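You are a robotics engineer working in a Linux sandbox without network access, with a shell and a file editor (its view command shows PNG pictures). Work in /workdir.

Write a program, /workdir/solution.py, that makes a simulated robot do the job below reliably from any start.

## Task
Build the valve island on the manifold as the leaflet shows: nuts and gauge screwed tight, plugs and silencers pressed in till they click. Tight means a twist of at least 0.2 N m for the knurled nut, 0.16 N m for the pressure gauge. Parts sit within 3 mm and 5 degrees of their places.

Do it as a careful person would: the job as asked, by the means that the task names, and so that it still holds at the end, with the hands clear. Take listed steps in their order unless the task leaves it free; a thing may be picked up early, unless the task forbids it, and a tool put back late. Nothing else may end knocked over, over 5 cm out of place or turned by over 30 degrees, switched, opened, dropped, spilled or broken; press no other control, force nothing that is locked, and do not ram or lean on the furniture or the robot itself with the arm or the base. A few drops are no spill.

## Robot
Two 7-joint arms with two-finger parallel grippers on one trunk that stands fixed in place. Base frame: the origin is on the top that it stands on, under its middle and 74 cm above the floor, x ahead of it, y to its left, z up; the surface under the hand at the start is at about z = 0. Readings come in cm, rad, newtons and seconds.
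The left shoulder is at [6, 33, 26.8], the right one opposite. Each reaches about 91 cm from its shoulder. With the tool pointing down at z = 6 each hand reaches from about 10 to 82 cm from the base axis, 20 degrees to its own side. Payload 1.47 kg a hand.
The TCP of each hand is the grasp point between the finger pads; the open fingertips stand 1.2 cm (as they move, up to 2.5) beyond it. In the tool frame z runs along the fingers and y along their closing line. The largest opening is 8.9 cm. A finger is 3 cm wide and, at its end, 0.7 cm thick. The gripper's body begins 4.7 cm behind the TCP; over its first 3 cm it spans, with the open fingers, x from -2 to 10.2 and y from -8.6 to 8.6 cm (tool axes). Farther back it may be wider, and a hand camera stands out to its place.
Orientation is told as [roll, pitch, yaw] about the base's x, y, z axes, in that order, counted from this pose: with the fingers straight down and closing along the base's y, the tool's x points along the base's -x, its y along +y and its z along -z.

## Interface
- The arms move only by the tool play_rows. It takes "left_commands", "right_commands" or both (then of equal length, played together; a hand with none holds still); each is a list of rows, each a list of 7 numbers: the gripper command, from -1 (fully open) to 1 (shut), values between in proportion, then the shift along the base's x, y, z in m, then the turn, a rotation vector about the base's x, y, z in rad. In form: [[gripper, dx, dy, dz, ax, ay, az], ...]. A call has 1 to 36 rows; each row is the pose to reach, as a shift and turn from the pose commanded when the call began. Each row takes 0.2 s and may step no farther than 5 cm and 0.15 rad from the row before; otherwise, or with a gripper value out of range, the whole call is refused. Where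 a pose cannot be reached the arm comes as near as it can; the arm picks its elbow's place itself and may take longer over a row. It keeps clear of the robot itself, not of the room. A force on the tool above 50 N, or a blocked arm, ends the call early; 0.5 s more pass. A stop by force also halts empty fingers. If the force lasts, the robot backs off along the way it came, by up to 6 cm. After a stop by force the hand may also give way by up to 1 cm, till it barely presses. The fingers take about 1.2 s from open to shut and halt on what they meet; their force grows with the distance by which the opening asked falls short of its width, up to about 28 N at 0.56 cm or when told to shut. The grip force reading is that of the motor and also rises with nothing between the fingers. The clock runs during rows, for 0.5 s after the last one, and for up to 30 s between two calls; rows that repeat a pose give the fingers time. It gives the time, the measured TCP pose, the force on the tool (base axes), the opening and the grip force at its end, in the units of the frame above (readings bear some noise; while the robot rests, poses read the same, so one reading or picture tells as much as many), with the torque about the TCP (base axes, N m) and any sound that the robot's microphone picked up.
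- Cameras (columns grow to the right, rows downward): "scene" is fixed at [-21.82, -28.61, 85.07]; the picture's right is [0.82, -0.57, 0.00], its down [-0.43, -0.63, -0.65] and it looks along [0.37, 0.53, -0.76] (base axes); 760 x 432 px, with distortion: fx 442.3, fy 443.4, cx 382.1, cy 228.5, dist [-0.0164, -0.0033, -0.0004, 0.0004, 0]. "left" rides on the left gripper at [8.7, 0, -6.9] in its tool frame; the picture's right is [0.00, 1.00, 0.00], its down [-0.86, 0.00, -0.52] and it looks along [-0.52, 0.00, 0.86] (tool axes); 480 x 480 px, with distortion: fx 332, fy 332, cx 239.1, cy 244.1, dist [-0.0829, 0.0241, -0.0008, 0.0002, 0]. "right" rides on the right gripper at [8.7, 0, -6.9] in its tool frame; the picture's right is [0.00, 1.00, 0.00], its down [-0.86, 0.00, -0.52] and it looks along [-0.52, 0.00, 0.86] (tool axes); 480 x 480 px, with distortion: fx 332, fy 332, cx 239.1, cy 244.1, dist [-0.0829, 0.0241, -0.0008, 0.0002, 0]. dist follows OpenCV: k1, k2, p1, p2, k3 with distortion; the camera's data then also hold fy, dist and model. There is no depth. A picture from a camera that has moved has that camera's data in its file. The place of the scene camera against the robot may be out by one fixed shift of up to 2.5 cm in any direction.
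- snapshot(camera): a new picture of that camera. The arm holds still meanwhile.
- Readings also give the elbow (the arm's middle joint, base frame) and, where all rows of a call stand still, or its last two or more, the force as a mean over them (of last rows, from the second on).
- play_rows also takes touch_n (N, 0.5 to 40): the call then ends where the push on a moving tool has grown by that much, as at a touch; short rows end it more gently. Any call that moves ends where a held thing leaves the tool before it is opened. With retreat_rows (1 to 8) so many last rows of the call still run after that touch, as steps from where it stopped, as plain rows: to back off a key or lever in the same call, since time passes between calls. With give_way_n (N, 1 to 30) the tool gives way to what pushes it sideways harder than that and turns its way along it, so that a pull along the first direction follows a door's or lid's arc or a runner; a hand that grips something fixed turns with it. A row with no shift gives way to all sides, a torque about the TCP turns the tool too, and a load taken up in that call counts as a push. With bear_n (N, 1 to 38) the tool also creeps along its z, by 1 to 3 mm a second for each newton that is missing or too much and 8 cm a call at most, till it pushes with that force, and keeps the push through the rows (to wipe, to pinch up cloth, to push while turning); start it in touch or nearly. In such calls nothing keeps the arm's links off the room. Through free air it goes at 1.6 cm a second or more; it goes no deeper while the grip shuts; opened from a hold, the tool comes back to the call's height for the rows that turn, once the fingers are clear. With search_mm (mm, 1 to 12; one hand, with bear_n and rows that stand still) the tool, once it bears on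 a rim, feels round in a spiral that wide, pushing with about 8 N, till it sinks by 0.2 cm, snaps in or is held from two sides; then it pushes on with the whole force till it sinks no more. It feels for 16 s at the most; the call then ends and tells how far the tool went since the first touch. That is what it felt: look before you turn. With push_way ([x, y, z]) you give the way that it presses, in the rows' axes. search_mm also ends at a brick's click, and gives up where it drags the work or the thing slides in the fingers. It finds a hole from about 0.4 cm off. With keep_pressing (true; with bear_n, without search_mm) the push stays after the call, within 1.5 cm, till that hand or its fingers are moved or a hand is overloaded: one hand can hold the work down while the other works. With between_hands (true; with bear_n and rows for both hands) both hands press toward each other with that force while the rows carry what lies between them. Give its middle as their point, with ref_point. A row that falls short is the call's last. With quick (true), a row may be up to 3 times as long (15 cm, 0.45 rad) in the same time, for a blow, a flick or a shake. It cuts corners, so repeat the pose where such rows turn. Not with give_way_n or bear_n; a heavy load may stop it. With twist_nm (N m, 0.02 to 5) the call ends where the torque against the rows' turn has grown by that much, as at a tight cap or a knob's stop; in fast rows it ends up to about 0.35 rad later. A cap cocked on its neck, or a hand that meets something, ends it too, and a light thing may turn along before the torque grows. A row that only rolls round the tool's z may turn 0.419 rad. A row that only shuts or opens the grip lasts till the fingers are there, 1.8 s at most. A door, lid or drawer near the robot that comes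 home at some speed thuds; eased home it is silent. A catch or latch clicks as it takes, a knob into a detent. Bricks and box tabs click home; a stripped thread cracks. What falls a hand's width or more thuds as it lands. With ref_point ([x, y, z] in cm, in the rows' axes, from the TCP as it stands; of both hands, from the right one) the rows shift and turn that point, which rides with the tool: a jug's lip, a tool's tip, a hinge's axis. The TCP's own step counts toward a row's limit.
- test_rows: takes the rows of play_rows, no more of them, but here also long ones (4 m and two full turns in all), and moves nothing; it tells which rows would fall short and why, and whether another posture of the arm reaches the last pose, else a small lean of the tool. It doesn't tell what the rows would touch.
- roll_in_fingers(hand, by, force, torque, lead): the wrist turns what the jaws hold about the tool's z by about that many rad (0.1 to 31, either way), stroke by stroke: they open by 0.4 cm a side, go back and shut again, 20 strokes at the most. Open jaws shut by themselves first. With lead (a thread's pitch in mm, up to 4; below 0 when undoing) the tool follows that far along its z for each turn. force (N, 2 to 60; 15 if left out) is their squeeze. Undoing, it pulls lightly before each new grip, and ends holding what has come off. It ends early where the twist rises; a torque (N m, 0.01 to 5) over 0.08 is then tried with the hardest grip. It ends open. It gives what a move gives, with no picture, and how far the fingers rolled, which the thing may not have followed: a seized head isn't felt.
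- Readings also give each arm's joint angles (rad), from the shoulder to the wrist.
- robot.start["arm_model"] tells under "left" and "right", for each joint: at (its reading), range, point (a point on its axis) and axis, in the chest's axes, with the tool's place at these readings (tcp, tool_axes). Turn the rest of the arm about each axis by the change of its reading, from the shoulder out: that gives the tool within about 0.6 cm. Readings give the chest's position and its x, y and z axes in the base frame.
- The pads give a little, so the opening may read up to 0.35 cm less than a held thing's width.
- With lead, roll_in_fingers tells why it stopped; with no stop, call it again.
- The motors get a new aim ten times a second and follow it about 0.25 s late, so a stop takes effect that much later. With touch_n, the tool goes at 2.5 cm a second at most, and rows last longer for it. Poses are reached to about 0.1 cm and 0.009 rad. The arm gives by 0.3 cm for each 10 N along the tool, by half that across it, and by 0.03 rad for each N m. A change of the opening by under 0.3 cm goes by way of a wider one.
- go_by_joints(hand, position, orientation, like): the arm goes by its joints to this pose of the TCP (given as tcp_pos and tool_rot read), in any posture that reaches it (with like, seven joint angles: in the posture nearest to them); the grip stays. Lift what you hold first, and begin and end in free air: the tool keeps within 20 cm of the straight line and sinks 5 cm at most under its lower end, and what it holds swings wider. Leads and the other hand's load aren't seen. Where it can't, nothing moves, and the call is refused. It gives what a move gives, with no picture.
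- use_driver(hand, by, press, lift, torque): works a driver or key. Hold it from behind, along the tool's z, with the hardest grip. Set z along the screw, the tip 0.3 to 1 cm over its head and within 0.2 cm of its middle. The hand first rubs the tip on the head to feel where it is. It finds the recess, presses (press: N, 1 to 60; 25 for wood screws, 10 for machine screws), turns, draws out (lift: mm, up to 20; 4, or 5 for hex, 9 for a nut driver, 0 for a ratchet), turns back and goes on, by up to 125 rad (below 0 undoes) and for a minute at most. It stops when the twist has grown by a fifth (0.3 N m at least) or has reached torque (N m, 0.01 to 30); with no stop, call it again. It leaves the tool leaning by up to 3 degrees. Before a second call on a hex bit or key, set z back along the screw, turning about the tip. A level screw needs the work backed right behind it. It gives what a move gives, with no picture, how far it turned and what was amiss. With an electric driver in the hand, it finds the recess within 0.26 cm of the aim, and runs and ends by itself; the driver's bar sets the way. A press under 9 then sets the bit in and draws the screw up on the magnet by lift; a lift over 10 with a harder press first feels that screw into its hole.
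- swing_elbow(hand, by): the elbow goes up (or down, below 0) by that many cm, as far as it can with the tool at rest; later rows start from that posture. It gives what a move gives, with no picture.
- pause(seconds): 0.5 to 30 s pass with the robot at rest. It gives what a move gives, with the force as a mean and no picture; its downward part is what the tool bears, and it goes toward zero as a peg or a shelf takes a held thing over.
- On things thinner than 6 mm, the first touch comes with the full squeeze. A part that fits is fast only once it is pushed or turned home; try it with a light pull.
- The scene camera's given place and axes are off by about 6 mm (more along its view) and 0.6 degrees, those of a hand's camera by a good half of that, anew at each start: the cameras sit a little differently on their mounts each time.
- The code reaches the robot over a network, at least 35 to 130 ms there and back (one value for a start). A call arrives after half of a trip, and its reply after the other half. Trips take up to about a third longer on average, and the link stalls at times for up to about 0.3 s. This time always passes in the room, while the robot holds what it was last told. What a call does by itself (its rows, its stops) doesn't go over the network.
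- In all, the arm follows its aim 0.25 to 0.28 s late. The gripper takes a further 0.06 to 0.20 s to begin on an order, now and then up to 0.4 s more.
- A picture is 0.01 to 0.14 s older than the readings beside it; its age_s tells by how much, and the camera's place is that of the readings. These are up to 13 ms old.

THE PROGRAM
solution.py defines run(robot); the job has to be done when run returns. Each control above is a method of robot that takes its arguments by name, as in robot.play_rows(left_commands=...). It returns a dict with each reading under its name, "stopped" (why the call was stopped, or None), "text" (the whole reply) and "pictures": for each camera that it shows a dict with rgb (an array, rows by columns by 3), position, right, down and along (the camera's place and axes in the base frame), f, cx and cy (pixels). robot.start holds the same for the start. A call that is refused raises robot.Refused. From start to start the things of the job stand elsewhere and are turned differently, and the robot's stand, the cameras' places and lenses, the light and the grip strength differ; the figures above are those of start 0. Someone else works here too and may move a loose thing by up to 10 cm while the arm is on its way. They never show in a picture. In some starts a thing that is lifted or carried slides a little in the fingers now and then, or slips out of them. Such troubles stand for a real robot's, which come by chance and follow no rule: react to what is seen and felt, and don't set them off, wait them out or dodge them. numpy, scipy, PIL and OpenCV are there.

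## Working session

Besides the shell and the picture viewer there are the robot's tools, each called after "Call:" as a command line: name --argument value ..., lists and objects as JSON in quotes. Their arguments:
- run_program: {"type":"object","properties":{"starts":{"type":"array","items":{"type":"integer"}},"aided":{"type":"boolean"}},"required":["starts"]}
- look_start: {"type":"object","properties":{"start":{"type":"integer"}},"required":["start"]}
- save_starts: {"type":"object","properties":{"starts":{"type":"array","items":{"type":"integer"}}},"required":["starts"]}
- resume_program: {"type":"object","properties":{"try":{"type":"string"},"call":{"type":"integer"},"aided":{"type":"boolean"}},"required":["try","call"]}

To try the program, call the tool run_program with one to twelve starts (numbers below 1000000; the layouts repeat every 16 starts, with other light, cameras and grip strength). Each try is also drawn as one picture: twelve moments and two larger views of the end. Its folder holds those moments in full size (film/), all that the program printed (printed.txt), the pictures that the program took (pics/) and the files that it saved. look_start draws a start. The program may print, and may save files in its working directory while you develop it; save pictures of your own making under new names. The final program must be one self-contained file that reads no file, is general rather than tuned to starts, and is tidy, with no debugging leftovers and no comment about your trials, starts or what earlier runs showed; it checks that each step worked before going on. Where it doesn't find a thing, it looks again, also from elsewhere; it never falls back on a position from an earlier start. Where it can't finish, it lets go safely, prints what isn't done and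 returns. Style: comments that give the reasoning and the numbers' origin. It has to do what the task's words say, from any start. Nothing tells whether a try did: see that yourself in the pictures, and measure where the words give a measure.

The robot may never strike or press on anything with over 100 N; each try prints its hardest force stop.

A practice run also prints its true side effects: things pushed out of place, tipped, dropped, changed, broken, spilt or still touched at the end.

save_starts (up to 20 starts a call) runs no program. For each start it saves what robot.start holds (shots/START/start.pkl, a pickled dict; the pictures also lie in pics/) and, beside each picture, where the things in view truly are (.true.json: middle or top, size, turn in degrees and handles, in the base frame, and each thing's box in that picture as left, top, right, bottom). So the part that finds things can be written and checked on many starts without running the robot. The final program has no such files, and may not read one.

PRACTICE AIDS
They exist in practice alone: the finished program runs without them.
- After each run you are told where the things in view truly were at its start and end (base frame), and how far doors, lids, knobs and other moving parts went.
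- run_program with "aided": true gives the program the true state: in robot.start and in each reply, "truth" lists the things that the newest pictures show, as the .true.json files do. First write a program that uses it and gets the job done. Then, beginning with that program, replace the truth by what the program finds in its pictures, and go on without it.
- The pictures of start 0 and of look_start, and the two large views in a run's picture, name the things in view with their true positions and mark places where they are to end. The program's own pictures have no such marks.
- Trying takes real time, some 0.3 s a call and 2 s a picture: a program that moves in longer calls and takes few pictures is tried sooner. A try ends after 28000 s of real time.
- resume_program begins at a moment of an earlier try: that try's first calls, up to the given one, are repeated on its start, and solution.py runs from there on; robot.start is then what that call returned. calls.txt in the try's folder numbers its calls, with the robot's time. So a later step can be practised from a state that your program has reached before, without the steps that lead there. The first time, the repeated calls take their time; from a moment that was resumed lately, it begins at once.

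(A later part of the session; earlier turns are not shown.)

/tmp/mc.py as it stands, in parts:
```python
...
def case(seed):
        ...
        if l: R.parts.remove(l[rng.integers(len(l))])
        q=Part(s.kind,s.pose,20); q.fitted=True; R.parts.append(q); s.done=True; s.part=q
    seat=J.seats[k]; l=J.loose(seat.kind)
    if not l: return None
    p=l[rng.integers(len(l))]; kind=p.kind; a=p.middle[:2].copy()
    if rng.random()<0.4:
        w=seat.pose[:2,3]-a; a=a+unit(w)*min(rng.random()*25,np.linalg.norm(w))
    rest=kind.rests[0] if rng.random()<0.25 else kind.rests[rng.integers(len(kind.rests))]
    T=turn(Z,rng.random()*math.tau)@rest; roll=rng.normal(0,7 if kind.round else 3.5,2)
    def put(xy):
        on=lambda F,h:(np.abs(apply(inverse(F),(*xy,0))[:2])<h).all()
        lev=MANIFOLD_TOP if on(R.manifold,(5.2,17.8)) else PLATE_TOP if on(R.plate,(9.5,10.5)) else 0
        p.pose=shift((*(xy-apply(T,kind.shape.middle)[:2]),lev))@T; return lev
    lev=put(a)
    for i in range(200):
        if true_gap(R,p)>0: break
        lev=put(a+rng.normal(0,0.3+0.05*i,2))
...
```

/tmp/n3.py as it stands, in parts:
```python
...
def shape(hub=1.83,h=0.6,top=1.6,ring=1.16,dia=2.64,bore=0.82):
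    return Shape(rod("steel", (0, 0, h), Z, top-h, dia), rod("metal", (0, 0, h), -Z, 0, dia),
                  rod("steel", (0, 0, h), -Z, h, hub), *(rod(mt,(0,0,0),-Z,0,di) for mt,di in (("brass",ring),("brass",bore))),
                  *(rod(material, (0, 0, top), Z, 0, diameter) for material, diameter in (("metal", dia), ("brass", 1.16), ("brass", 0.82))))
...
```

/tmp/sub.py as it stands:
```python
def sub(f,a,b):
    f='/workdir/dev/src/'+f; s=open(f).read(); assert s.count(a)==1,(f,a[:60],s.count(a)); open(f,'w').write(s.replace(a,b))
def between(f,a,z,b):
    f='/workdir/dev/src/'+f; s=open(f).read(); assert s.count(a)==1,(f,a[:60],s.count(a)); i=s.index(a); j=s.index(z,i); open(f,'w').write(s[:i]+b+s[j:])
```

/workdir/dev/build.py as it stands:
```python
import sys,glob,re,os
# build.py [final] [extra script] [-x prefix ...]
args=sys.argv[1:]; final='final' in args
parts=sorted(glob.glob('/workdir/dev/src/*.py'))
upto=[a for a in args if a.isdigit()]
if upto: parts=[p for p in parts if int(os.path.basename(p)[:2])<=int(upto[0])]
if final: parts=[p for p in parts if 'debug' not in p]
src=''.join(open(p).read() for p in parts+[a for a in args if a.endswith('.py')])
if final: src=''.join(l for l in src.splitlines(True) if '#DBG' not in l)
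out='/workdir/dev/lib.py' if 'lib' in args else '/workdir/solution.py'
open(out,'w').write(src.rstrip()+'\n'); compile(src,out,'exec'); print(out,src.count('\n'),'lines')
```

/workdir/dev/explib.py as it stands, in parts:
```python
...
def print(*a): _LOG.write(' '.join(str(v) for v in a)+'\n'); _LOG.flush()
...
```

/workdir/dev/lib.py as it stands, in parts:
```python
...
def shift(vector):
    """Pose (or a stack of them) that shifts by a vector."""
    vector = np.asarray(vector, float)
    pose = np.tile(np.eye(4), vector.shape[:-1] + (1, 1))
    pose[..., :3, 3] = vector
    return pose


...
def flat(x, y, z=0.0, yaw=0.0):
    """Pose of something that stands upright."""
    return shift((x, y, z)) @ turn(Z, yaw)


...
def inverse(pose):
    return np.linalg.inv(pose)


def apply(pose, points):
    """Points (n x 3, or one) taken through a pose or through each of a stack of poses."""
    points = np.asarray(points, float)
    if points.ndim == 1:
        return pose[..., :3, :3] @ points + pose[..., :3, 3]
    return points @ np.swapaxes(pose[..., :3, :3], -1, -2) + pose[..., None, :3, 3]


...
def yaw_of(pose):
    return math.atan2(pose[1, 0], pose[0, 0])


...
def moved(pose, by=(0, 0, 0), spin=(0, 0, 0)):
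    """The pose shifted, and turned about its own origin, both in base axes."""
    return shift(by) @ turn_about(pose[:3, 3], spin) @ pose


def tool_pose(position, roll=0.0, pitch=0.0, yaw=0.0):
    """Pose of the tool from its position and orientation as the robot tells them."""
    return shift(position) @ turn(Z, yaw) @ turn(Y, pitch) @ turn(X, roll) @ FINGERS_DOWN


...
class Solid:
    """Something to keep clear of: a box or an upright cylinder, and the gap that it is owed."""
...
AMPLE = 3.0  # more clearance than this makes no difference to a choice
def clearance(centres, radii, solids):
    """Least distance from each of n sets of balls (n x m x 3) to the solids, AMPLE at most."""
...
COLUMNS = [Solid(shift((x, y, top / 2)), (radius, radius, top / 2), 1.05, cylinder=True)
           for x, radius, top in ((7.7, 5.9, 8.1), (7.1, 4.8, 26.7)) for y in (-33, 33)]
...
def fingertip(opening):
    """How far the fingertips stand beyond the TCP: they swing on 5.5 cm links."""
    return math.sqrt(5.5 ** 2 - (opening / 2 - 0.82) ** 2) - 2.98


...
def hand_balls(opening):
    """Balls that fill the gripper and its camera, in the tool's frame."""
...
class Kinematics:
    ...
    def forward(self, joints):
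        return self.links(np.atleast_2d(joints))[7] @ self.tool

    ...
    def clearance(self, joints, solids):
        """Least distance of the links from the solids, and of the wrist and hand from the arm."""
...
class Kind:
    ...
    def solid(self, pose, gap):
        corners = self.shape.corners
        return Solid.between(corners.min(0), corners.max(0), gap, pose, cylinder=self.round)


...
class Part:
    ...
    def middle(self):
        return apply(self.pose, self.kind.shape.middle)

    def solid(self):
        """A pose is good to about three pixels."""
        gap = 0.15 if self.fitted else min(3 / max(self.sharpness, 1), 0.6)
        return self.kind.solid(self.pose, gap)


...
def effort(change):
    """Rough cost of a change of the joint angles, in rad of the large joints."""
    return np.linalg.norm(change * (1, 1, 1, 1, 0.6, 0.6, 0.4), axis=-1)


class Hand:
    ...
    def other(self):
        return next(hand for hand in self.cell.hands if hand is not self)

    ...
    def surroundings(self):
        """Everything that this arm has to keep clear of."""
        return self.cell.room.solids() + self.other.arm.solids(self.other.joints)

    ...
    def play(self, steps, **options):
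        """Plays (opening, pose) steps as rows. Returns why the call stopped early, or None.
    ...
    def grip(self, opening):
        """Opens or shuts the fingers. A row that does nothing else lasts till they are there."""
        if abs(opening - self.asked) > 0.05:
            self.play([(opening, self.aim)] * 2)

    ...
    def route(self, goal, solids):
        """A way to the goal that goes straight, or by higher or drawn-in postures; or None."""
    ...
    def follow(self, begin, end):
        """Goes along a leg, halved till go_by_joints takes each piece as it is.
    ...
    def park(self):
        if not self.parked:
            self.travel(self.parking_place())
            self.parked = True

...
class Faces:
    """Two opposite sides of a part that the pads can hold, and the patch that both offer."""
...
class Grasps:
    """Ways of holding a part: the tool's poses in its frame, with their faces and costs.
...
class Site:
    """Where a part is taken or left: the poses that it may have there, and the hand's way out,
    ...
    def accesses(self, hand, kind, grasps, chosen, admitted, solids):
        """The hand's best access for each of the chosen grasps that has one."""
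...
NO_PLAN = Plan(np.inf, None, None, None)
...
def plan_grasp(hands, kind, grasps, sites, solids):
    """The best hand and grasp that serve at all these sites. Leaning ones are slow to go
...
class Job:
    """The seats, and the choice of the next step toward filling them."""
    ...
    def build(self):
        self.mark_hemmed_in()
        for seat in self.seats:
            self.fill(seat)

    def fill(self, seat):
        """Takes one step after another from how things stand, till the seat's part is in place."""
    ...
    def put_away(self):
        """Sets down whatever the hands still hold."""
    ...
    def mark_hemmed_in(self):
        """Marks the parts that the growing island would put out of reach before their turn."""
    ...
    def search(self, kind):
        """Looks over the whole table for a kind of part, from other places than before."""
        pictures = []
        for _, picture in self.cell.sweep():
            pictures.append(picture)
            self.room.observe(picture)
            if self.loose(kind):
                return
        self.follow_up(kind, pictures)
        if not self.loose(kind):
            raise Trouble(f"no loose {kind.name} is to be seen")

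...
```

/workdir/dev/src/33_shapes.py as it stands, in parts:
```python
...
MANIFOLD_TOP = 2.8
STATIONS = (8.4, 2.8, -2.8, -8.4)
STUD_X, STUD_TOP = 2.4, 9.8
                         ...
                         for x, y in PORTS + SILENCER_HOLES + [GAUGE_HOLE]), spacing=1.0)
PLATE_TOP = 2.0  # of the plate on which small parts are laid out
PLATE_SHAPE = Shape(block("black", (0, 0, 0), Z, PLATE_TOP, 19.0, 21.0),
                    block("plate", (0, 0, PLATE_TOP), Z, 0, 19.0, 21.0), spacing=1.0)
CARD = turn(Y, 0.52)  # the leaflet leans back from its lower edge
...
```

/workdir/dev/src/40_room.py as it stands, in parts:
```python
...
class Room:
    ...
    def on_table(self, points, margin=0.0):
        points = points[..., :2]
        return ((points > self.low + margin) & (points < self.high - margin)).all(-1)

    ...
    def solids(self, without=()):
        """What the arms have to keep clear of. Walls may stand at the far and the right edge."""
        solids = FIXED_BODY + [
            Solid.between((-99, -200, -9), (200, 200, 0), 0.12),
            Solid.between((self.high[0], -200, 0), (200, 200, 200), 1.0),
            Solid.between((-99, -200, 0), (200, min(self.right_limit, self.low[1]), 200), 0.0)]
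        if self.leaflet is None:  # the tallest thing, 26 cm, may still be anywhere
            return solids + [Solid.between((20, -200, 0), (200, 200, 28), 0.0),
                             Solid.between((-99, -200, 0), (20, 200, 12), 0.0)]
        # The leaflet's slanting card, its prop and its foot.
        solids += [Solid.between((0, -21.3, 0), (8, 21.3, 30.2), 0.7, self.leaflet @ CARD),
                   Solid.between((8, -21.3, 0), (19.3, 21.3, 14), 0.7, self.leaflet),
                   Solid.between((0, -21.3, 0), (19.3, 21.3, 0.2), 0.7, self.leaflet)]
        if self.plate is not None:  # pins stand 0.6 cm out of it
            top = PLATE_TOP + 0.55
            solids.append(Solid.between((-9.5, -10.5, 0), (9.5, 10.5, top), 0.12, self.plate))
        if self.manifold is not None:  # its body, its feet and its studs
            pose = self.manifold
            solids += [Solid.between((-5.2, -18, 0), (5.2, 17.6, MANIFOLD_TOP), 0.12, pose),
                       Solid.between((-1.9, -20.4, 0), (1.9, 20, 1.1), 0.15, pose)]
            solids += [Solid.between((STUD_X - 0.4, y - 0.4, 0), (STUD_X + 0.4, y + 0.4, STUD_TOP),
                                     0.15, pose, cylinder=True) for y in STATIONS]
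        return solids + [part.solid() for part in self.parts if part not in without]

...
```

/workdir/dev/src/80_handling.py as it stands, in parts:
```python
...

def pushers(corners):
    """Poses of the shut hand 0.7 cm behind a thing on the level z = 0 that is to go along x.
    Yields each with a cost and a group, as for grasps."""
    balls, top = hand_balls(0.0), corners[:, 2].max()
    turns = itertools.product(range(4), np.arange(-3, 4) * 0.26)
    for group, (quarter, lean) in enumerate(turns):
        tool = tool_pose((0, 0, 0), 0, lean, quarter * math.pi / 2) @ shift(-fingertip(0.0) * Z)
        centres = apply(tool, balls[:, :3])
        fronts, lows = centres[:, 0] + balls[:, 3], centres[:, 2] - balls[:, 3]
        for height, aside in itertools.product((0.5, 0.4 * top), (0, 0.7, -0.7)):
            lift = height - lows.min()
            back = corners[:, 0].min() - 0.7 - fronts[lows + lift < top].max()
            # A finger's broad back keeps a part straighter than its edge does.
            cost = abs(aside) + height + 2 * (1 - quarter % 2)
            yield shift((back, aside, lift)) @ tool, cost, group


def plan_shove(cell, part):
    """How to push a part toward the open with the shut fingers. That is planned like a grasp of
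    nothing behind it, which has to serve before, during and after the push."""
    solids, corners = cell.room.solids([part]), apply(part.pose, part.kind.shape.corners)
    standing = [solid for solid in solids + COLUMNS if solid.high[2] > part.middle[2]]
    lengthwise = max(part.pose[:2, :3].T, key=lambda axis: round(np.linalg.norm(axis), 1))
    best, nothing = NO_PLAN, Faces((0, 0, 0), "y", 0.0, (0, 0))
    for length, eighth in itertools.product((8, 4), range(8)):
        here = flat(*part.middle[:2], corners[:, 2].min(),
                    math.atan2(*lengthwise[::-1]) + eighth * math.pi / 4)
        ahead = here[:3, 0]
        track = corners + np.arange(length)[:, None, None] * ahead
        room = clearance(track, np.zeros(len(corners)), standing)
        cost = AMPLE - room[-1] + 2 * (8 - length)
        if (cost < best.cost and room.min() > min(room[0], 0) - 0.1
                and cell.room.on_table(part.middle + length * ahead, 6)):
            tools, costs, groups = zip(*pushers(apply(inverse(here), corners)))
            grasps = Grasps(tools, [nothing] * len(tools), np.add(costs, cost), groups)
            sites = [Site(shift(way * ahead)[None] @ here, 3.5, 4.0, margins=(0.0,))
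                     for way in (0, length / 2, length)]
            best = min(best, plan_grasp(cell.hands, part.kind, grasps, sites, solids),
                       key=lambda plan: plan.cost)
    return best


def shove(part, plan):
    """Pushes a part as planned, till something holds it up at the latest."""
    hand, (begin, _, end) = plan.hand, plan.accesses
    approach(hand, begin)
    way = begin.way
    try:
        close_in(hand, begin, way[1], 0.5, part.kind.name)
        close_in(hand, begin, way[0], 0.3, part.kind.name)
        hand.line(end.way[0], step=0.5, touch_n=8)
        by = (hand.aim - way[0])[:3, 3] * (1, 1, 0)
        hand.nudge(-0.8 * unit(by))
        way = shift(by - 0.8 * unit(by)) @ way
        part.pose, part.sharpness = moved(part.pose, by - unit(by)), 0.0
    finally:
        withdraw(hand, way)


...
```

View /tmp/m.png

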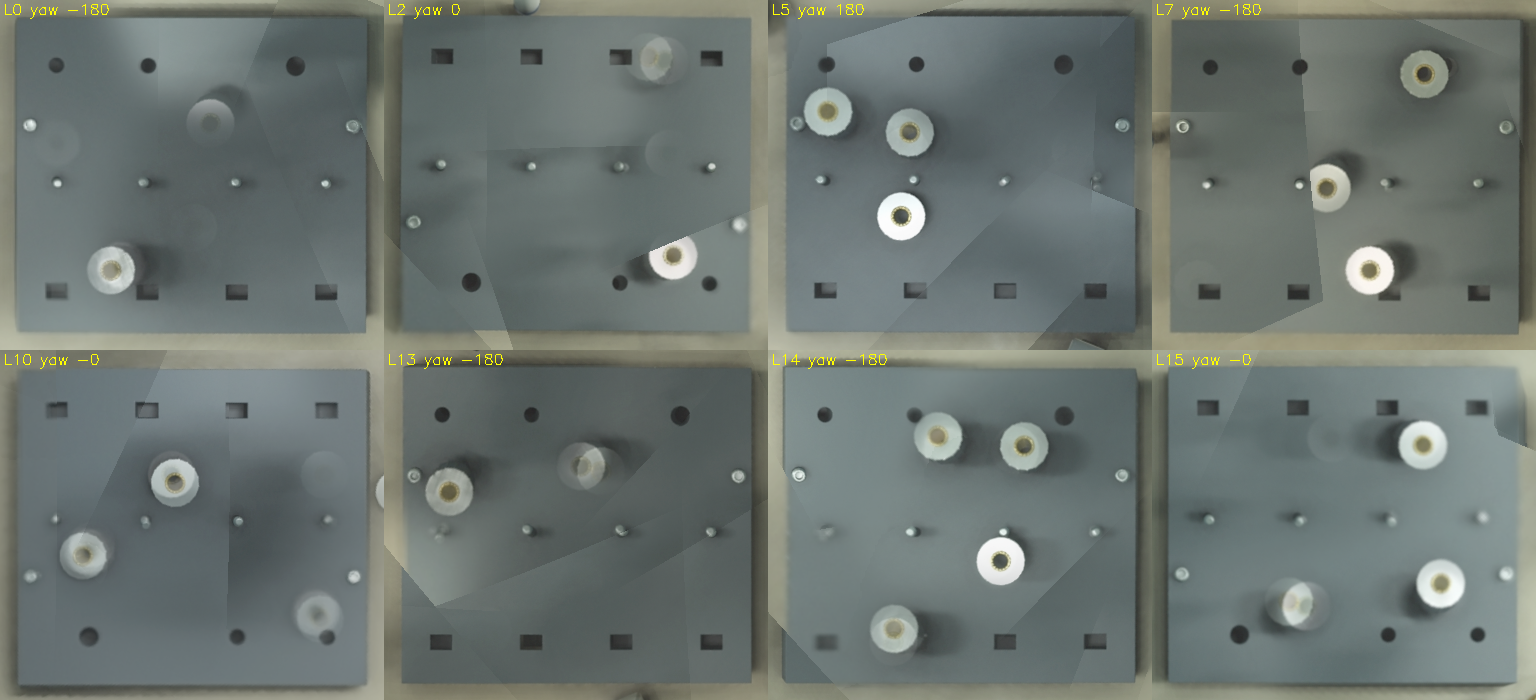

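```bash
cat > /tmp/t4.py <<'EOF'
import sys; sys.path.insert(0,'/tmp')
from sub import *
between('40_room.py','''        if self.plate is not None:  # pins stand''','''        return solids + [part.solid()''','''        if self.plate is not None:  # its body, and its pins and screws for either way round
            pose = self.plate @ shift(PLATE_TOP * Z)
            solids += [Solid.between((-9.5, -10.5, -PLATE_TOP), (9.5, 10.5, 0), 0.12, pose)]
            solids += [Solid(pose @ shift(y * Y), (0.75, 0.25, 0.6), 0.12) for y in PIN_ROW]
            solids += [Solid(pose @ shift(y * Y), (3.4, 0.4, 0.4), 0.12) for y in (-9.7, 9.7)]
        if self.manifold is not None:  # its body, its feet, their screws and its studs
            pose = self.manifold
            solids += [Solid.between((-5.2, -18, 0), (5.2, 17.6, MANIFOLD_TOP), 0.12, pose),
                       Solid.between((-1.9, -20.4, 0), (1.9, 20, 0.6), 0.15, pose),
                       Solid.between((-0.45, -19.8, 0), (0.45, 19.4, 1.1), 0.15, pose)]
            solids += [Solid.between((STUD_X - 0.4, y - 0.4, 0), (STUD_X + 0.4, y + 0.4, STUD_TOP),
                                     0.15, pose, cylinder=True) for y in STATIONS]
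''')
sub('33_shapes.py','''PLATE_TOP = 2.0  # of the plate on which small parts are laid out
''','''PLATE_TOP = 2.0  # of the plate on which small parts are laid out
PIN_ROW = (-8.1, -2.7, 2.7, 8.1)
''')
between('80_handling.py','def pushers(corners):','def shove(part, plan):','''def pushers(corners):
    """Poses of the shut hand 0.7 cm behind a thing on the level z = 0 that is to go along x.
    Yields each with a cost and a group, as for grasps."""
    balls, top = hand_balls(0.0), corners[:, 2].max()
    turns = itertools.product(np.arange(8) * math.pi / 4, np.arange(-5, 6) * 0.26)
    for group, (yaw, lean) in enumerate(turns):
        tool = tool_pose((0, 0, 0), 0, lean, yaw) @ shift(-fingertip(0.0) * Z)
        centres = apply(tool, balls[:, :3])
        fronts, lows = centres[:, 0] + balls[:, 3], centres[:, 2] - balls[:, 3]
        for height, aside in itertools.product((0.4, 0.4 * top, top - 0.6), (0, 0.7, -0.7)):
            lift = height - lows.min()
            back = corners[:, 0].min() - 0.7 - fronts[lows + lift < top].max()
            # A finger's broad back keeps a part straighter than its edge does.
            cost = abs(aside) + height + 2 * abs(math.cos(yaw))
            yield shift((back, aside, lift)) @ tool, cost, group


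def plan_shove(cell, part):
    """How to push a part toward the open with the shut fingers. That is planned like a grasp of
    nothing behind it, which has to serve before, during and after the push."""
    room, outline = cell.room, apply(part.pose, part.kind.shape.points[::3])
    solids, level = room.solids([part]), outline[:, 2].min()
    standing = [solid for solid in solids + COLUMNS if solid.high[2] > level + 0.4]
    # It may go along or across itself, or along an edge that it lies against.
    lengthwise = max(part.pose[:2, :3].T, key=lambda axis: round(np.linalg.norm(axis), 1))
    bearings = [*math.atan2(*lengthwise[::-1]) + np.arange(4) * math.pi / 2,
                *yaw_of(room.manifold) + np.arange(16) * math.pi / 8]
    pushes = []
    for length, bearing in itertools.product((8, 5, 3), bearings):
        here = flat(*part.middle[:2], level, bearing)
        track = outline + np.arange(length)[:, None, None] * here[:3, 0]
        free = clearance(track, np.zeros(len(outline)), standing)
        if free.min() > min(free[0], 0) - 0.1 and room.on_table(track[-1], 4).all():
            pushes.append((2 * (AMPLE - free[-1]) + 8 - length, length, here))
    best, nothing = NO_PLAN, Faces((0, 0, 0), "y", 0.0, (0, 0))
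    for cost, length, here in sorted(pushes, key=rating):
        if cost + 5 < best.cost:  # the hand's own cost at three sites is hardly ever less than 5
            tools, costs, groups = zip(*pushers(apply(inverse(here), outline)))
            grasps = Grasps(tools, [nothing] * len(tools), np.add(costs, cost), groups)
            sites = [Site((here @ shift(way * X))[None], 3.5, 4.0, margins=(0.0,))
                     for way in (0, length / 2, length)]
            best = min(best, plan_grasp(cell.hands, part.kind, grasps, sites, solids), key=rating)
    return best


''')
EOF
python /tmp/t4.py; cd /workdir; sed -i 's/    T=turn(Z,rng.random()\*math.tau)@rest; /    T=turn(Z,rng.random()*math.tau*(len(kind.yaws(rest,8))>1))@rest; /' /tmp/mc.py; python dev/build.py lib; export OMP_NUM_THREADS=1 OPENBLAS_NUM_THREADS=1; time timeout 570 python /tmp/mc.py /tmp/mc_0.pkl STUCK,shove 2>&1 | tail -50
```

```text
/workdir/dev/lib.py 2954 lines
[(('STUCK', 0), 2), (('STUCK', 2.8), 6), (('grasp', 0), 10), (('grasp', 2.0), 9), (('shove', 0), 21), (('shove', 2.0), 2), (('shove', 2.8), 7)] max t 12
160 L0 gold valve lev 2.8 [21.1 26.8  4.5] man [0.1 2.8] tilt 174 gap 0.0 t 7
440 L8 gold valve lev 2.8 [ 26.8 -19.4   4.5] man [ 0.8 -3.4] tilt 0 gap 0.0 t 8
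92 L12 nut lev 2.8 [ 28.5 -16.8   3.6] man [ 2.5 -5.8] tilt 0 gap 0.0 t 5
137 L9 nut lev 0 [ 12.5 -38.5   0.8] man [ -8.5 -27.5] tilt 0 gap 0.1 t 4
338 L2 nut lev 2.8 [ 27.7 -26.5   3.6] man [ 1.7 -5.4] tilt 0 gap 0.0 t 7
262 L6 plug lev 2.8 [ 24.9 -16.4   4.6] man [-1.1 -5.4] tilt 43 gap 0.1 t 3
463 L15 plug lev 2.8 [ 21.6 -14.9   3.9] man [-4.4  6.1] tilt 90 gap 0.1 t 2
226 L2 silencer lev 0 [ 14.  -30.7   2.2] man [-12.   -9.6] tilt 0 gap 0.0 t 12
real	2m2.039s
user	3m51.164s
sys	0m5.683s
```

```bash
cat > /workdir/dev/x1.py <<'EOF'

# ---- practice harness: lets parts go on purpose, to exercise the recovery ----
_RNG = np.random.default_rng(int(time.time() * 1000) % 2 ** 31 + os.getpid()); _DROPPED = set(); P_DROP, P_LIFT = 0.6, 0.3
_deliver = Job.deliver
def _dropping(self, hand, seat):
    if seat.name not in _DROPPED and hand.held.kind is seat.kind:
        _DROPPED.add(seat.name)
        if _RNG.random() < P_DROP:
            kind, start = hand.held.kind, hand.pose[:3, 3]
            if _RNG.random() > P_LIFT:
                plan, direct = self.plan([hand], hand.held, seat)
                hand.other.park()
                path = None if plan is NO_PLAN else hand.route(plan.accesses[0].joints, hand.surroundings())
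                if path is not None:
                    qs = np.concatenate([np.linspace(a, b, 20, endpoint=False) for a, b in zip(path, path[1:])])
                    way = hand.arm.forward(qs)[:, :3, 3]; far = np.concatenate([[0], np.cumsum(np.linalg.norm(np.diff(way, axis=0), axis=1))])
                    n = min(np.searchsorted(far, _RNG.random() * min(far[-1], 35)), len(qs) - 1)
                    stops = list(path[:n // 20 + 1]) + [qs[n]]
                    for a, b in zip(stops, stops[1:]):
                        if effort(a - b) > 0.02: hand.follow(a, b)
            by, spin = np.append(_RNG.normal(0, 0.5, 2), 0.5), np.clip(_RNG.normal(0, 0.05, 3), -0.08, 0.08)
            hand.play([(hand.faces.width + 0.8, moved(hand.aim, k * by, k * spin)) for k in (1, 2, 3, 3)])
            log('DROP', kind.name, 'from', start - self.room.manifold[:3, 3], 'at', hand.pose[:3, 3] - self.room.manifold[:3, 3])
            hand.grip(0.0)
    return _deliver(self, hand, seat)
Job.deliver = _dropping
class _GiveUp(Exception): pass
_log = log; _COUNT = [0]
def log(*a):
    _log(*a)
    if a and a[0] == 'SEAT': _COUNT[0] = 0
    if a and a[0] == 'TROUBLE':
        _COUNT[0] += 3 if 'no loose' in str(a[1]) else 1
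        if _COUNT[0] > 6: raise _GiveUp()
def _build(self):
    self.mark_hemmed_in(); dead = set()
    for seat in self.seats:
        if seat.name[-1] in dead and 'station' in seat.name: continue
        try: self.fill(seat)
        except (Trouble, _GiveUp):
            _log('GAVEUP', seat.name); print('GAVEUP', seat.name); self.cell.lost.clear(); _COUNT[0] = -99; self.put_away()
            if seat.kind.shape.long: dead.add(seat.name[-1])
Job.build = _build
EOF
cd /workdir; python dev/build.py dev/x1.py
```

```text
/workdir/solution.py 2997 lines
```

Call:
run_program --starts '[8,11,12,14,15,2,4,6]' --aided true

```text
start 8: the program ran to its end; ended at 2168 s after 1093 calls; force stops 0; side effects: none; picture: runs/028_start8/film.png
truly, at the start (base frame, cm): blue lift valve middle [43.7, 30.2, 1.8], turned -35.0 degrees; black coil middle [8.1, -8.7, 1.4], turned 76.0 degrees; gold stroke valve middle [38.4, -12.6, 1.8], turned -146.0 degrees; black coil middle [32.3, 12.2, 1.4], turned 85.0 degrees; gold stroke valve middle [35.8, 37.4, 1.8], turned -13.0 degrees; black coil middle [14.7, 7.3, 1.4], turned 31.0 degrees; blue lift valve middle [36.6, 1.9, 1.8], turned -15.0 degrees; black coil middle [11.7, 24.3, 1.4], turned -59.0 degrees; knurled nut middle [31.9, -42.0, 2.8], turned -94.0 degrees; grey plug middle [33.1, -28.2, 1.6], turned -98.0 degrees; knurled nut middle [33.6, -47.4, 2.8], turned -105.0 degrees; grey plug middle [45.8, -58.3, 1.6], turned 99.0 degrees; knurled nut middle [26.1, -47.6, 2.8], turned -102.0 degrees; grey plug middle [15.7, -44.1, 1.6], turned 140.0 degrees; knurled nut middle [26.5, -52.6, 2.8], turned -111.0 degrees; white silencer middle [16.5, -22.5, 2.3], turned -111.0 degrees
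truly, at the end (base frame, cm): blue lift valve middle [25.8, -7.6, 4.6], turned -90.0 degrees; black coil middle [26.2, -24.4, 7.2], turned -90.0 degrees; gold stroke valve middle [25.8, -13.2, 4.6], turned -90.0 degrees; black coil middle [26.2, -13.2, 7.2], turned -90.0 degrees; gold stroke valve middle [25.8, -18.8, 4.6], turned -90.0 degrees; black coil middle [26.2, -18.8, 7.2], turned -90.0 degrees; blue lift valve middle [25.8, -24.4, 4.6], turned -90.0 degrees; black coil middle [26.2, -7.6, 7.2], turned -90.0 degrees; knurled nut middle [28.4, -18.8, 9.4], turned -109.0 degrees; grey plug middle [23.3, -13.2, 9.4], turned -90.0 degrees; knurled nut middle [28.4, -7.6, 9.4], turned -66.0 degrees; grey plug middle [23.3, -7.6, 9.4], turned -90.0 degrees; knurled nut middle [28.4, -24.4, 9.4], turned -109.0 degrees; grey plug middle [23.2, -24.4, 9.4], turned -91.0 degrees; knurled nut middle [28.4, -13.2, 9.4], turned -47.0 degrees; grey plug middle [23.3, -18.8, 9.4], turned -90.0 degrees
The valve island is built.
done 19 2168.2

start 11: the program ran to its end; ended at 2100 s after 1095 calls; force stops 0; side effects: none; picture: runs/028_start11/film.png
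truly, at the start (base frame, cm): blue lift valve middle [36.3, 17.7, 1.8], turned -169.0 degrees; black coil middle [27.5, 11.5, 1.4], turned 68.0 degrees; gold stroke valve middle [38.7, -5.1, 1.8], turned -127.0 degrees; black coil middle [40.2, -15.6, 1.4], turned 79.0 degrees; gold stroke valve middle [13.9, 23.1, 1.8], turned -139.0 degrees; black coil middle [49.8, 21.7, 1.4], turned 64.0 degrees; blue lift valve middle [34.4, 30.1, 1.8], turned -124.0 degrees; black coil middle [15.8, 13.3, 1.4], turned 30.0 degrees; knurled nut middle [35.8, -44.4, 2.8], turned -93.0 degrees; grey plug middle [14.0, -17.6, 1.6], turned -12.0 degrees; knurled nut middle [29.0, -46.8, 2.8], turned -69.0 degrees; grey plug middle [43.0, -50.0, 1.6], turned 84.0 degrees; knurled nut middle [32.4, -52.5, 2.8], turned -81.0 degrees; grey plug middle [45.9, -57.2, 1.6], turned 121.0 degrees; knurled nut middle [24.4, -57.1, 2.8], turned -105.0 degrees; grey plug middle [16.9, -49.7, 1.6], turned -21.0 degrees
truly, at the end (base frame, cm): blue lift valve middle [25.8, -7.6, 4.6], turned -90.0 degrees; black coil middle [26.2, -7.6, 7.2], turned -90.0 degrees; gold stroke valve middle [25.8, -13.2, 4.6], turned -90.0 degrees; black coil middle [26.2, -24.4, 7.2], turned -90.0 degrees; gold stroke valve middle [25.8, -18.8, 4.6], turned -90.0 degrees; black coil middle [26.2, -13.1, 7.2], turned -91.0 degrees; blue lift valve middle [25.8, -24.4, 4.6], turned -90.0 degrees; black coil middle [26.2, -18.8, 7.2], turned -89.0 degrees; knurled nut middle [28.4, -18.8, 9.4], turned 24.0 degrees; grey plug middle [23.3, -18.9, 9.4], turned -90.0 degrees; knurled nut middle [28.4, -7.6, 9.4], turned -23.0 degrees; grey plug middle [23.2, -7.6, 9.4], turned -90.0 degrees; knurled nut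 middle [28.4, -13.2, 9.4], turned -59.0 degrees; grey plug middle [23.3, -13.1, 9.4], turned -90.0 degrees; knurled nut middle [28.4, -24.4, 9.4], turned -178.0 degrees; grey plug middle [23.3, -24.4, 9.4], turned -89.0 degrees
The valve island is built.
done 19 2100.2

start 12: the program ran to its end; ended at 2210 s after 1143 calls; force stops 0; side effects: none; picture: runs/028_start12/film.png
truly, at the start (base frame, cm): blue lift valve middle [12.8, 2.0, 1.8], turned 77.0 degrees; black coil middle [33.7, 10.4, 1.4], turned 56.0 degrees; gold stroke valve middle [25.0, 18.6, 1.8], turned 7.0 degrees; black coil middle [6.4, 15.8, 1.4], turned 57.0 degrees; gold stroke valve middle [40.7, 6.8, 1.8], turned 2.0 degrees; black coil middle [23.7, 36.6, 1.4], turned -79.0 degrees; blue lift valve middle [41.4, 27.0, 1.8], turned 9.0 degrees; black coil middle [46.1, 35.8, 1.4], turned -80.0 degrees; knurled nut middle [36.0, -39.2, 2.8], turned -91.0 degrees; grey plug middle [37.7, -58.1, 1.6], turned -133.0 degrees; knurled nut middle [27.2, -41.1, 2.8], turned -102.0 degrees; grey plug middle [21.1, -60.9, 1.6], turned 89.0 degrees; knurled nut middle [27.2, -46.5, 2.8], turned -69.0 degrees; grey plug middle [42.1, -50.9, 1.1], turned 128.0 degrees; knurled nut middle [33.6, -51.7, 2.8], turned -109.0 degrees; grey plug middle [34.3, -26.5, 1.6], turned -25.0 degrees
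truly, at the end (base frame, cm): blue lift valve middle [25.7, -19.4, 4.6], turned -90.0 degrees; black coil middle [26.2, -19.4, 7.2], turned -90.0 degrees; gold stroke valve middle [25.7, -8.2, 4.6], turned -90.0 degrees; black coil middle [26.2, -13.8, 7.2], turned -90.0 degrees; gold stroke valve middle [25.7, -13.8, 4.6], turned -90.0 degrees; black coil middle [26.2, -8.2, 7.2], turned -90.0 degrees; blue lift valve middle [25.8, -2.6, 4.6], turned -90.0 degrees; black coil middle [26.2, -2.6, 7.2], turned -91.0 degrees; knurled nut middle [28.4, -2.6, 9.4], turned -65.0 degrees; grey plug middle [23.3, -2.5, 9.4], turned -90.0 degrees; knurled nut middle [28.4, -13.8, 9.4], turned -98.0 degrees; grey plug middle [23.2, -13.8, 9.4], turned -90.0 degrees; knurled nut middle [28.4, -19.4, 9.4], turned 69.0 degrees; grey plug middle [23.2, -19.4, 9.5], turned -91.0 degrees; knurled nut middle [28.4, -8.2, 9.4], turned -43.0 degrees; grey plug middle [23.3, -8.2, 9.4], turned -90.0 degrees
The valve island is built.
done 19 2210.0

start 14: the program ran to its end; ended at 3163 s after 1133 calls; force stops 0; side effects: none; picture: runs/028_start14/film.png
truly, at the start (base frame, cm): blue lift valve middle [20.3, 29.5, 1.8], turned 89.0 degrees; black coil middle [46.3, 34.4, 1.4], turned -31.0 degrees; gold stroke valve middle [18.0, 66.6, 1.8], turned 178.0 degrees; black coil middle [47.1, 58.0, 1.4], turned -86.0 degrees; gold stroke valve middle [31.4, 63.1, 1.8], turned -98.0 degrees; black coil middle [6.5, 46.7, 1.4], turned -159.0 degrees; blue lift valve middle [31.9, 52.6, 1.8], turned 107.0 degrees; black coil middle [43.7, 72.4, 1.4], turned -103.0 degrees; knurled nut middle [28.0, -6.3, 2.8], turned -85.0 degrees; grey plug middle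 [21.1, 23.7, 1.6], turned 146.0 degrees; knurled nut middle [39.3, -8.7, 2.8], turned -97.0 degrees; grey plug middle [21.8, 9.6, 1.6], turned -140.0 degrees; knurled nut middle [38.8, -13.4, 2.8], turned -83.0 degrees; grey plug middle [45.2, 4.7, 1.1], turned 109.0 degrees; knurled nut middle [32.5, -12.2, 2.8], turned -111.0 degrees; grey plug middle [48.9, -5.7, 1.6], turned 27.0 degrees
truly, at the end (base frame, cm): blue lift valve middle [30.8, 15.6, 4.6], turned -90.0 degrees; black coil middle [31.2, 32.4, 7.2], turned -90.0 degrees; gold stroke valve middle [30.7, 21.2, 4.6], turned -90.0 degrees; black coil middle [31.0, 56.8, 1.4], turned -15.0 degrees; gold stroke valve middle [30.8, 26.8, 4.6], turned -90.0 degrees; black coil middle [31.2, 26.8, 7.2], turned -90.0 degrees; blue lift valve middle [30.8, 32.4, 4.6], turned -90.0 degrees; black coil middle [31.2, 21.2, 7.2], turned -91.0 degrees; knurled nut middle [28.0, -6.3, 2.8], turned -85.0 degrees; grey plug middle [23.6, 23.9, 1.8], turned -180.0 degrees; knurled nut middle [33.4, 32.4, 9.4], turned -44.0 degrees; grey plug middle [28.3, 32.4, 9.4], turned -90.0 degrees; knurled nut middle [33.4, 26.8, 9.4], turned -63.0 degrees; grey plug middle [28.3, 26.7, 9.4], turned -88.0 degrees; knurled nut middle [33.4, 21.2, 9.4], turned -88.0 degrees; grey plug middle [28.2, 21.2, 9.4], turned -89.0 degrees
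GAVEUP coil of station 4
The valve island is built.
done 16 3163.4

start 15: the program ran to its end; ended at 2070 s after 1044 calls; force stops 0; side effects: none; picture: runs/028_start15/film.png
truly, at the start (base frame, cm): blue lift valve middle [13.7, -8.6, 1.8], turned -129.0 degrees; black coil middle [47.9, 5.5, 1.4], turned 40.0 degrees; gold stroke valve middle [20.3, 16.0, 1.8], turned -97.0 degrees; black coil middle [52.5, 17.2, 1.4], turned 8.0 degrees; gold stroke valve middle [43.9, 31.1, 1.8], turned 163.0 degrees; black coil middle [36.4, 17.8, 1.4], turned -161.0 degrees; blue lift valve middle [4.0, 10.3, 1.8], turned -64.0 degrees; black coil middle [16.4, 3.2, 1.4], turned 35.0 degrees; knurled nut middle [24.4, -50.4, 2.8], turned -85.0 degrees; grey plug middle [18.8, -34.4, 1.6], turned -25.0 degrees; knurled nut middle [33.7, -49.0, 2.8], turned -111.0 degrees; grey plug middle [33.7, -29.3, 1.6], turned -162.0 degrees; knurled nut middle [34.7, -57.4, 2.8], turned -81.0 degrees; grey plug middle [40.4, -32.2, 1.6], turned 55.0 degrees; knurled nut middle [24.3, -55.9, 2.8], turned -80.0 degrees; grey plug middle [45.6, -58.6, 1.6], turned -83.0 degrees
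truly, at the end (base frame, cm): blue lift valve middle [25.8, -12.6, 4.6], turned -90.0 degrees; black coil middle [26.2, -29.4, 7.2], turned -90.0 degrees; gold stroke valve middle [25.8, -18.2, 4.6], turned -90.0 degrees; black coil middle [26.2, -18.2, 7.2], turned -90.0 degrees; gold stroke valve middle [25.7, -23.8, 4.6], turned -90.0 degrees; black coil middle [26.2, -12.6, 7.2], turned -90.0 degrees; blue lift valve middle [25.8, -29.4, 4.6], turned -90.0 degrees; black coil middle [26.2, -23.7, 7.2], turned -92.0 degrees; knurled nut middle [28.4, -18.2, 9.4], turned -42.0 degrees; grey plug middle [23.3, -18.2, 9.4], turned -90.0 degrees; knurled nut middle [32.4, -34.3, 1.2], turned -78.0 degrees; grey plug middle [23.3, -29.4, 9.4], turned -90.0 degrees; knurled nut middle [28.4, -12.6, 9.4], turned -26.0 degrees; grey plug middle [23.3, -12.6, 9.4], turned -90.0 degrees; knurled nut middle [33.2, -31.6, 1.1], turned 173.0 degrees; grey plug middle [23.2, -23.6, 9.4], turned -90.0 degrees
GAVEUP nut of station 3
GAVEUP nut of station 4
The valve island is built.
done 17 2069.6

start 2: the program ran to its end; ended at 2640 s after 1224 calls; force stops 0; side effects: none; picture: runs/028_start2/film.png
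truly, at the start (base frame, cm): blue lift valve middle [40.9, 2.6, 1.8], turned 91.0 degrees; black coil middle [11.7, -5.4, 1.4], turned -60.0 degrees; black coil middle [41.4, -17.7, 1.4], turned -89.0 degrees; gold stroke valve middle [4.6, 12.5, 1.8], turned -176.0 degrees; black coil middle [18.4, 24.7, 1.4], turned 133.0 degrees; blue lift valve middle [50.6, 8.5, 1.8], turned -2.0 degrees; black coil middle [30.2, 33.4, 1.4], turned -93.0 degrees; knurled nut middle [34.7, -49.3, 2.8], turned -95.0 degrees; grey plug middle [41.9, -48.4, 1.8], turned -21.0 degrees; knurled nut middle [28.3, -49.6, 2.8], turned -92.0 degrees; grey plug middle [13.4, -48.6, 1.6], turned 175.0 degrees; knurled nut middle [27.4, -57.4, 2.8], turned -56.0 degrees; grey plug middle [17.7, -68.9, 1.6], turned 85.0 degrees; knurled nut middle [23.2, -49.9, 2.8], turned -93.0 degrees; grey plug middle [40.9, -39.8, 1.6], turned 99.0 degrees; white silencer middle [19.0, -57.5, 2.3], turned -23.0 degrees
truly, at the end (base frame, cm): blue lift valve middle [25.7, -12.6, 4.6], turned -90.0 degrees; black coil middle [26.2, -12.6, 7.2], turned -90.0 degrees; gold stroke valve middle [25.8, -23.8, 4.6], turned -90.0 degrees; black coil middle [30.2, -27.0, 6.8], turned -100.0 degrees; gold stroke valve middle [25.8, -18.2, 4.6], turned -90.0 degrees; black coil middle [26.2, -18.2, 7.2], turned -90.0 degrees; blue lift valve middle [25.8, -29.4, 4.6], turned -91.0 degrees; black coil middle [26.2, -23.9, 7.2], turned -87.0 degrees; knurled nut middle [28.4, -18.2, 9.4], turned -21.0 degrees; grey plug middle [40.7, -47.7, 1.8], turned -23.0 degrees; knurled nut middle [42.3, -31.7, 0.8], turned 111.0 degrees; grey plug middle [23.3, -24.0, 9.4], turned -90.0 degrees; knurled nut middle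 [28.4, -12.6, 9.4], turned 0.0 degrees; grey plug middle [23.3, -18.2, 9.4], turned -90.0 degrees; knurled nut middle [28.4, -23.8, 9.4], turned -46.0 degrees; grey plug middle [23.2, -12.5, 9.4], turned -90.0 degrees
GAVEUP coil of station 4
The valve island is built.
done 16 2639.9

start 4: the program ran to its end; ended at 2407 s after 1157 calls; force stops 0; side effects: none; picture: runs/028_start4/film.png
truly, at the start (base frame, cm): blue lift valve middle [46.9, 29.2, 1.8], turned -170.0 degrees; black coil middle [36.4, -3.0, 1.4], turned -148.0 degrees; gold stroke valve middle [12.4, -6.5, 1.8], turned 120.0 degrees; black coil middle [24.7, 5.1, 1.4], turned -84.0 degrees; gold stroke valve middle [14.4, 7.0, 1.8], turned 87.0 degrees; black coil middle [55.0, 10.8, 1.4], turned 140.0 degrees; blue lift valve middle [2.0, 11.9, 1.8], turned 94.0 degrees; black coil middle [32.4, 28.7, 1.4], turned -133.0 degrees; knurled nut middle [24.3, -47.5, 2.8], turned -100.0 degrees; grey plug middle [13.4, -45.4, 1.6], turned 25.0 degrees; knurled nut middle [28.7, -50.2, 2.8], turned -100.0 degrees; grey plug middle [14.3, -50.8, 1.6], turned -117.0 degrees; knurled nut middle [24.3, -60.2, 2.8], turned -70.0 degrees; grey plug middle [42.8, -50.5, 1.6], turned -172.0 degrees; knurled nut middle [23.5, -54.7, 2.8], turned -76.0 degrees; grey plug middle [31.2, -41.5, 1.6], turned 83.0 degrees
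truly, at the end (base frame, cm): blue lift valve middle [25.8, -12.6, 4.6], turned -90.0 degrees; black coil middle [26.2, -12.6, 7.2], turned -90.0 degrees; gold stroke valve middle [25.7, -18.2, 4.6], turned -90.0 degrees; black coil middle [26.2, -23.8, 7.2], turned -90.0 degrees; gold stroke valve middle [25.8, -23.8, 4.6], turned -90.0 degrees; black coil middle [26.2, -18.2, 7.2], turned -90.0 degrees; blue lift valve middle [25.8, -29.4, 4.6], turned -90.0 degrees; black coil middle [26.2, -29.4, 7.2], turned -90.0 degrees; knurled nut middle [28.4, -23.8, 9.4], turned -75.0 degrees; grey plug middle [23.3, -18.2, 9.4], turned -90.0 degrees; knurled nut middle [28.4, -12.6, 9.4], turned -59.0 degrees; grey plug middle [23.3, -23.8, 9.4], turned -90.0 degrees; knurled nut middle [28.4, -29.4, 9.4], turned 134.0 degrees; grey plug middle [23.3, -12.6, 9.4], turned -90.0 degrees; knurled nut middle [28.4, -18.2, 9.4], turned 19.0 degrees; grey plug middle [23.2, -29.4, 9.4], turned -90.0 degrees
The valve island is built.
done 19 2407.2

start 6: the program ran to its end; ended at 2022 s after 995 calls; force stops 0; side effects: none; picture: runs/028_start6/film.png
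truly, at the start (base frame, cm): blue lift valve middle [34.3, 36.5, 1.8], turned 76.0 degrees; black coil middle [31.5, 13.2, 1.4], turned 1.0 degrees; gold stroke valve middle [15.1, -4.1, 1.8], turned 14.0 degrees; black coil middle [41.6, 2.6, 1.4], turned 174.0 degrees; gold stroke valve middle [6.5, 18.2, 1.8], turned -173.0 degrees; black coil middle [18.1, 14.3, 1.4], turned 48.0 degrees; blue lift valve middle [8.9, 6.8, 1.8], turned -170.0 degrees; black coil middle [56.1, 4.3, 1.4], turned -112.0 degrees; knurled nut middle [24.2, -37.1, 2.8], turned -93.0 degrees; grey plug middle [12.6, -14.4, 1.6], turned -96.0 degrees; knurled nut middle [33.8, -42.8, 2.8], turned -81.0 degrees; grey plug middle [33.3, -27.3, 1.6], turned -86.0 degrees; knurled nut middle [30.4, -48.2, 2.8], turned -99.0 degrees; grey plug middle [42.2, -49.2, 1.6], turned 65.0 degrees; knurled nut middle [27.8, -42.6, 2.8], turned -93.0 degrees; grey plug middle [42.2, -41.6, 1.1], turned 106.0 degrees
truly, at the end (base frame, cm): blue lift valve middle [25.8, -19.4, 4.6], turned -90.0 degrees; black coil middle [26.2, -2.6, 7.2], turned -90.0 degrees; gold stroke valve middle [25.8, -8.2, 4.6], turned -90.0 degrees; black coil middle [26.2, -19.4, 7.2], turned -90.0 degrees; gold stroke valve middle [25.8, -13.8, 4.6], turned -90.0 degrees; black coil middle [26.2, -8.2, 7.2], turned -90.0 degrees; blue lift valve middle [25.8, -2.6, 4.6], turned -90.0 degrees; black coil middle [26.2, -13.8, 7.2], turned -90.0 degrees; knurled nut middle [28.4, -19.4, 9.4], turned -111.0 degrees; grey plug middle [23.3, -13.8, 9.4], turned -90.0 degrees; knurled nut middle [28.4, -8.2, 9.4], turned -45.0 degrees; grey plug middle [25.0, -11.3, 4.4], turned -86.0 degrees; knurled nut middle [28.4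, -2.6, 9.4], turned -79.0 degrees; grey plug middle [23.3, -2.5, 9.4], turned -90.0 degrees; knurled nut middle [28.4, -13.8, 9.4], turned -49.0 degrees; grey plug middle [23.3, -8.2, 9.4], turned -89.0 degrees
GAVEUP plug of station 4
The valve island is built.
done 18 2021.9
```

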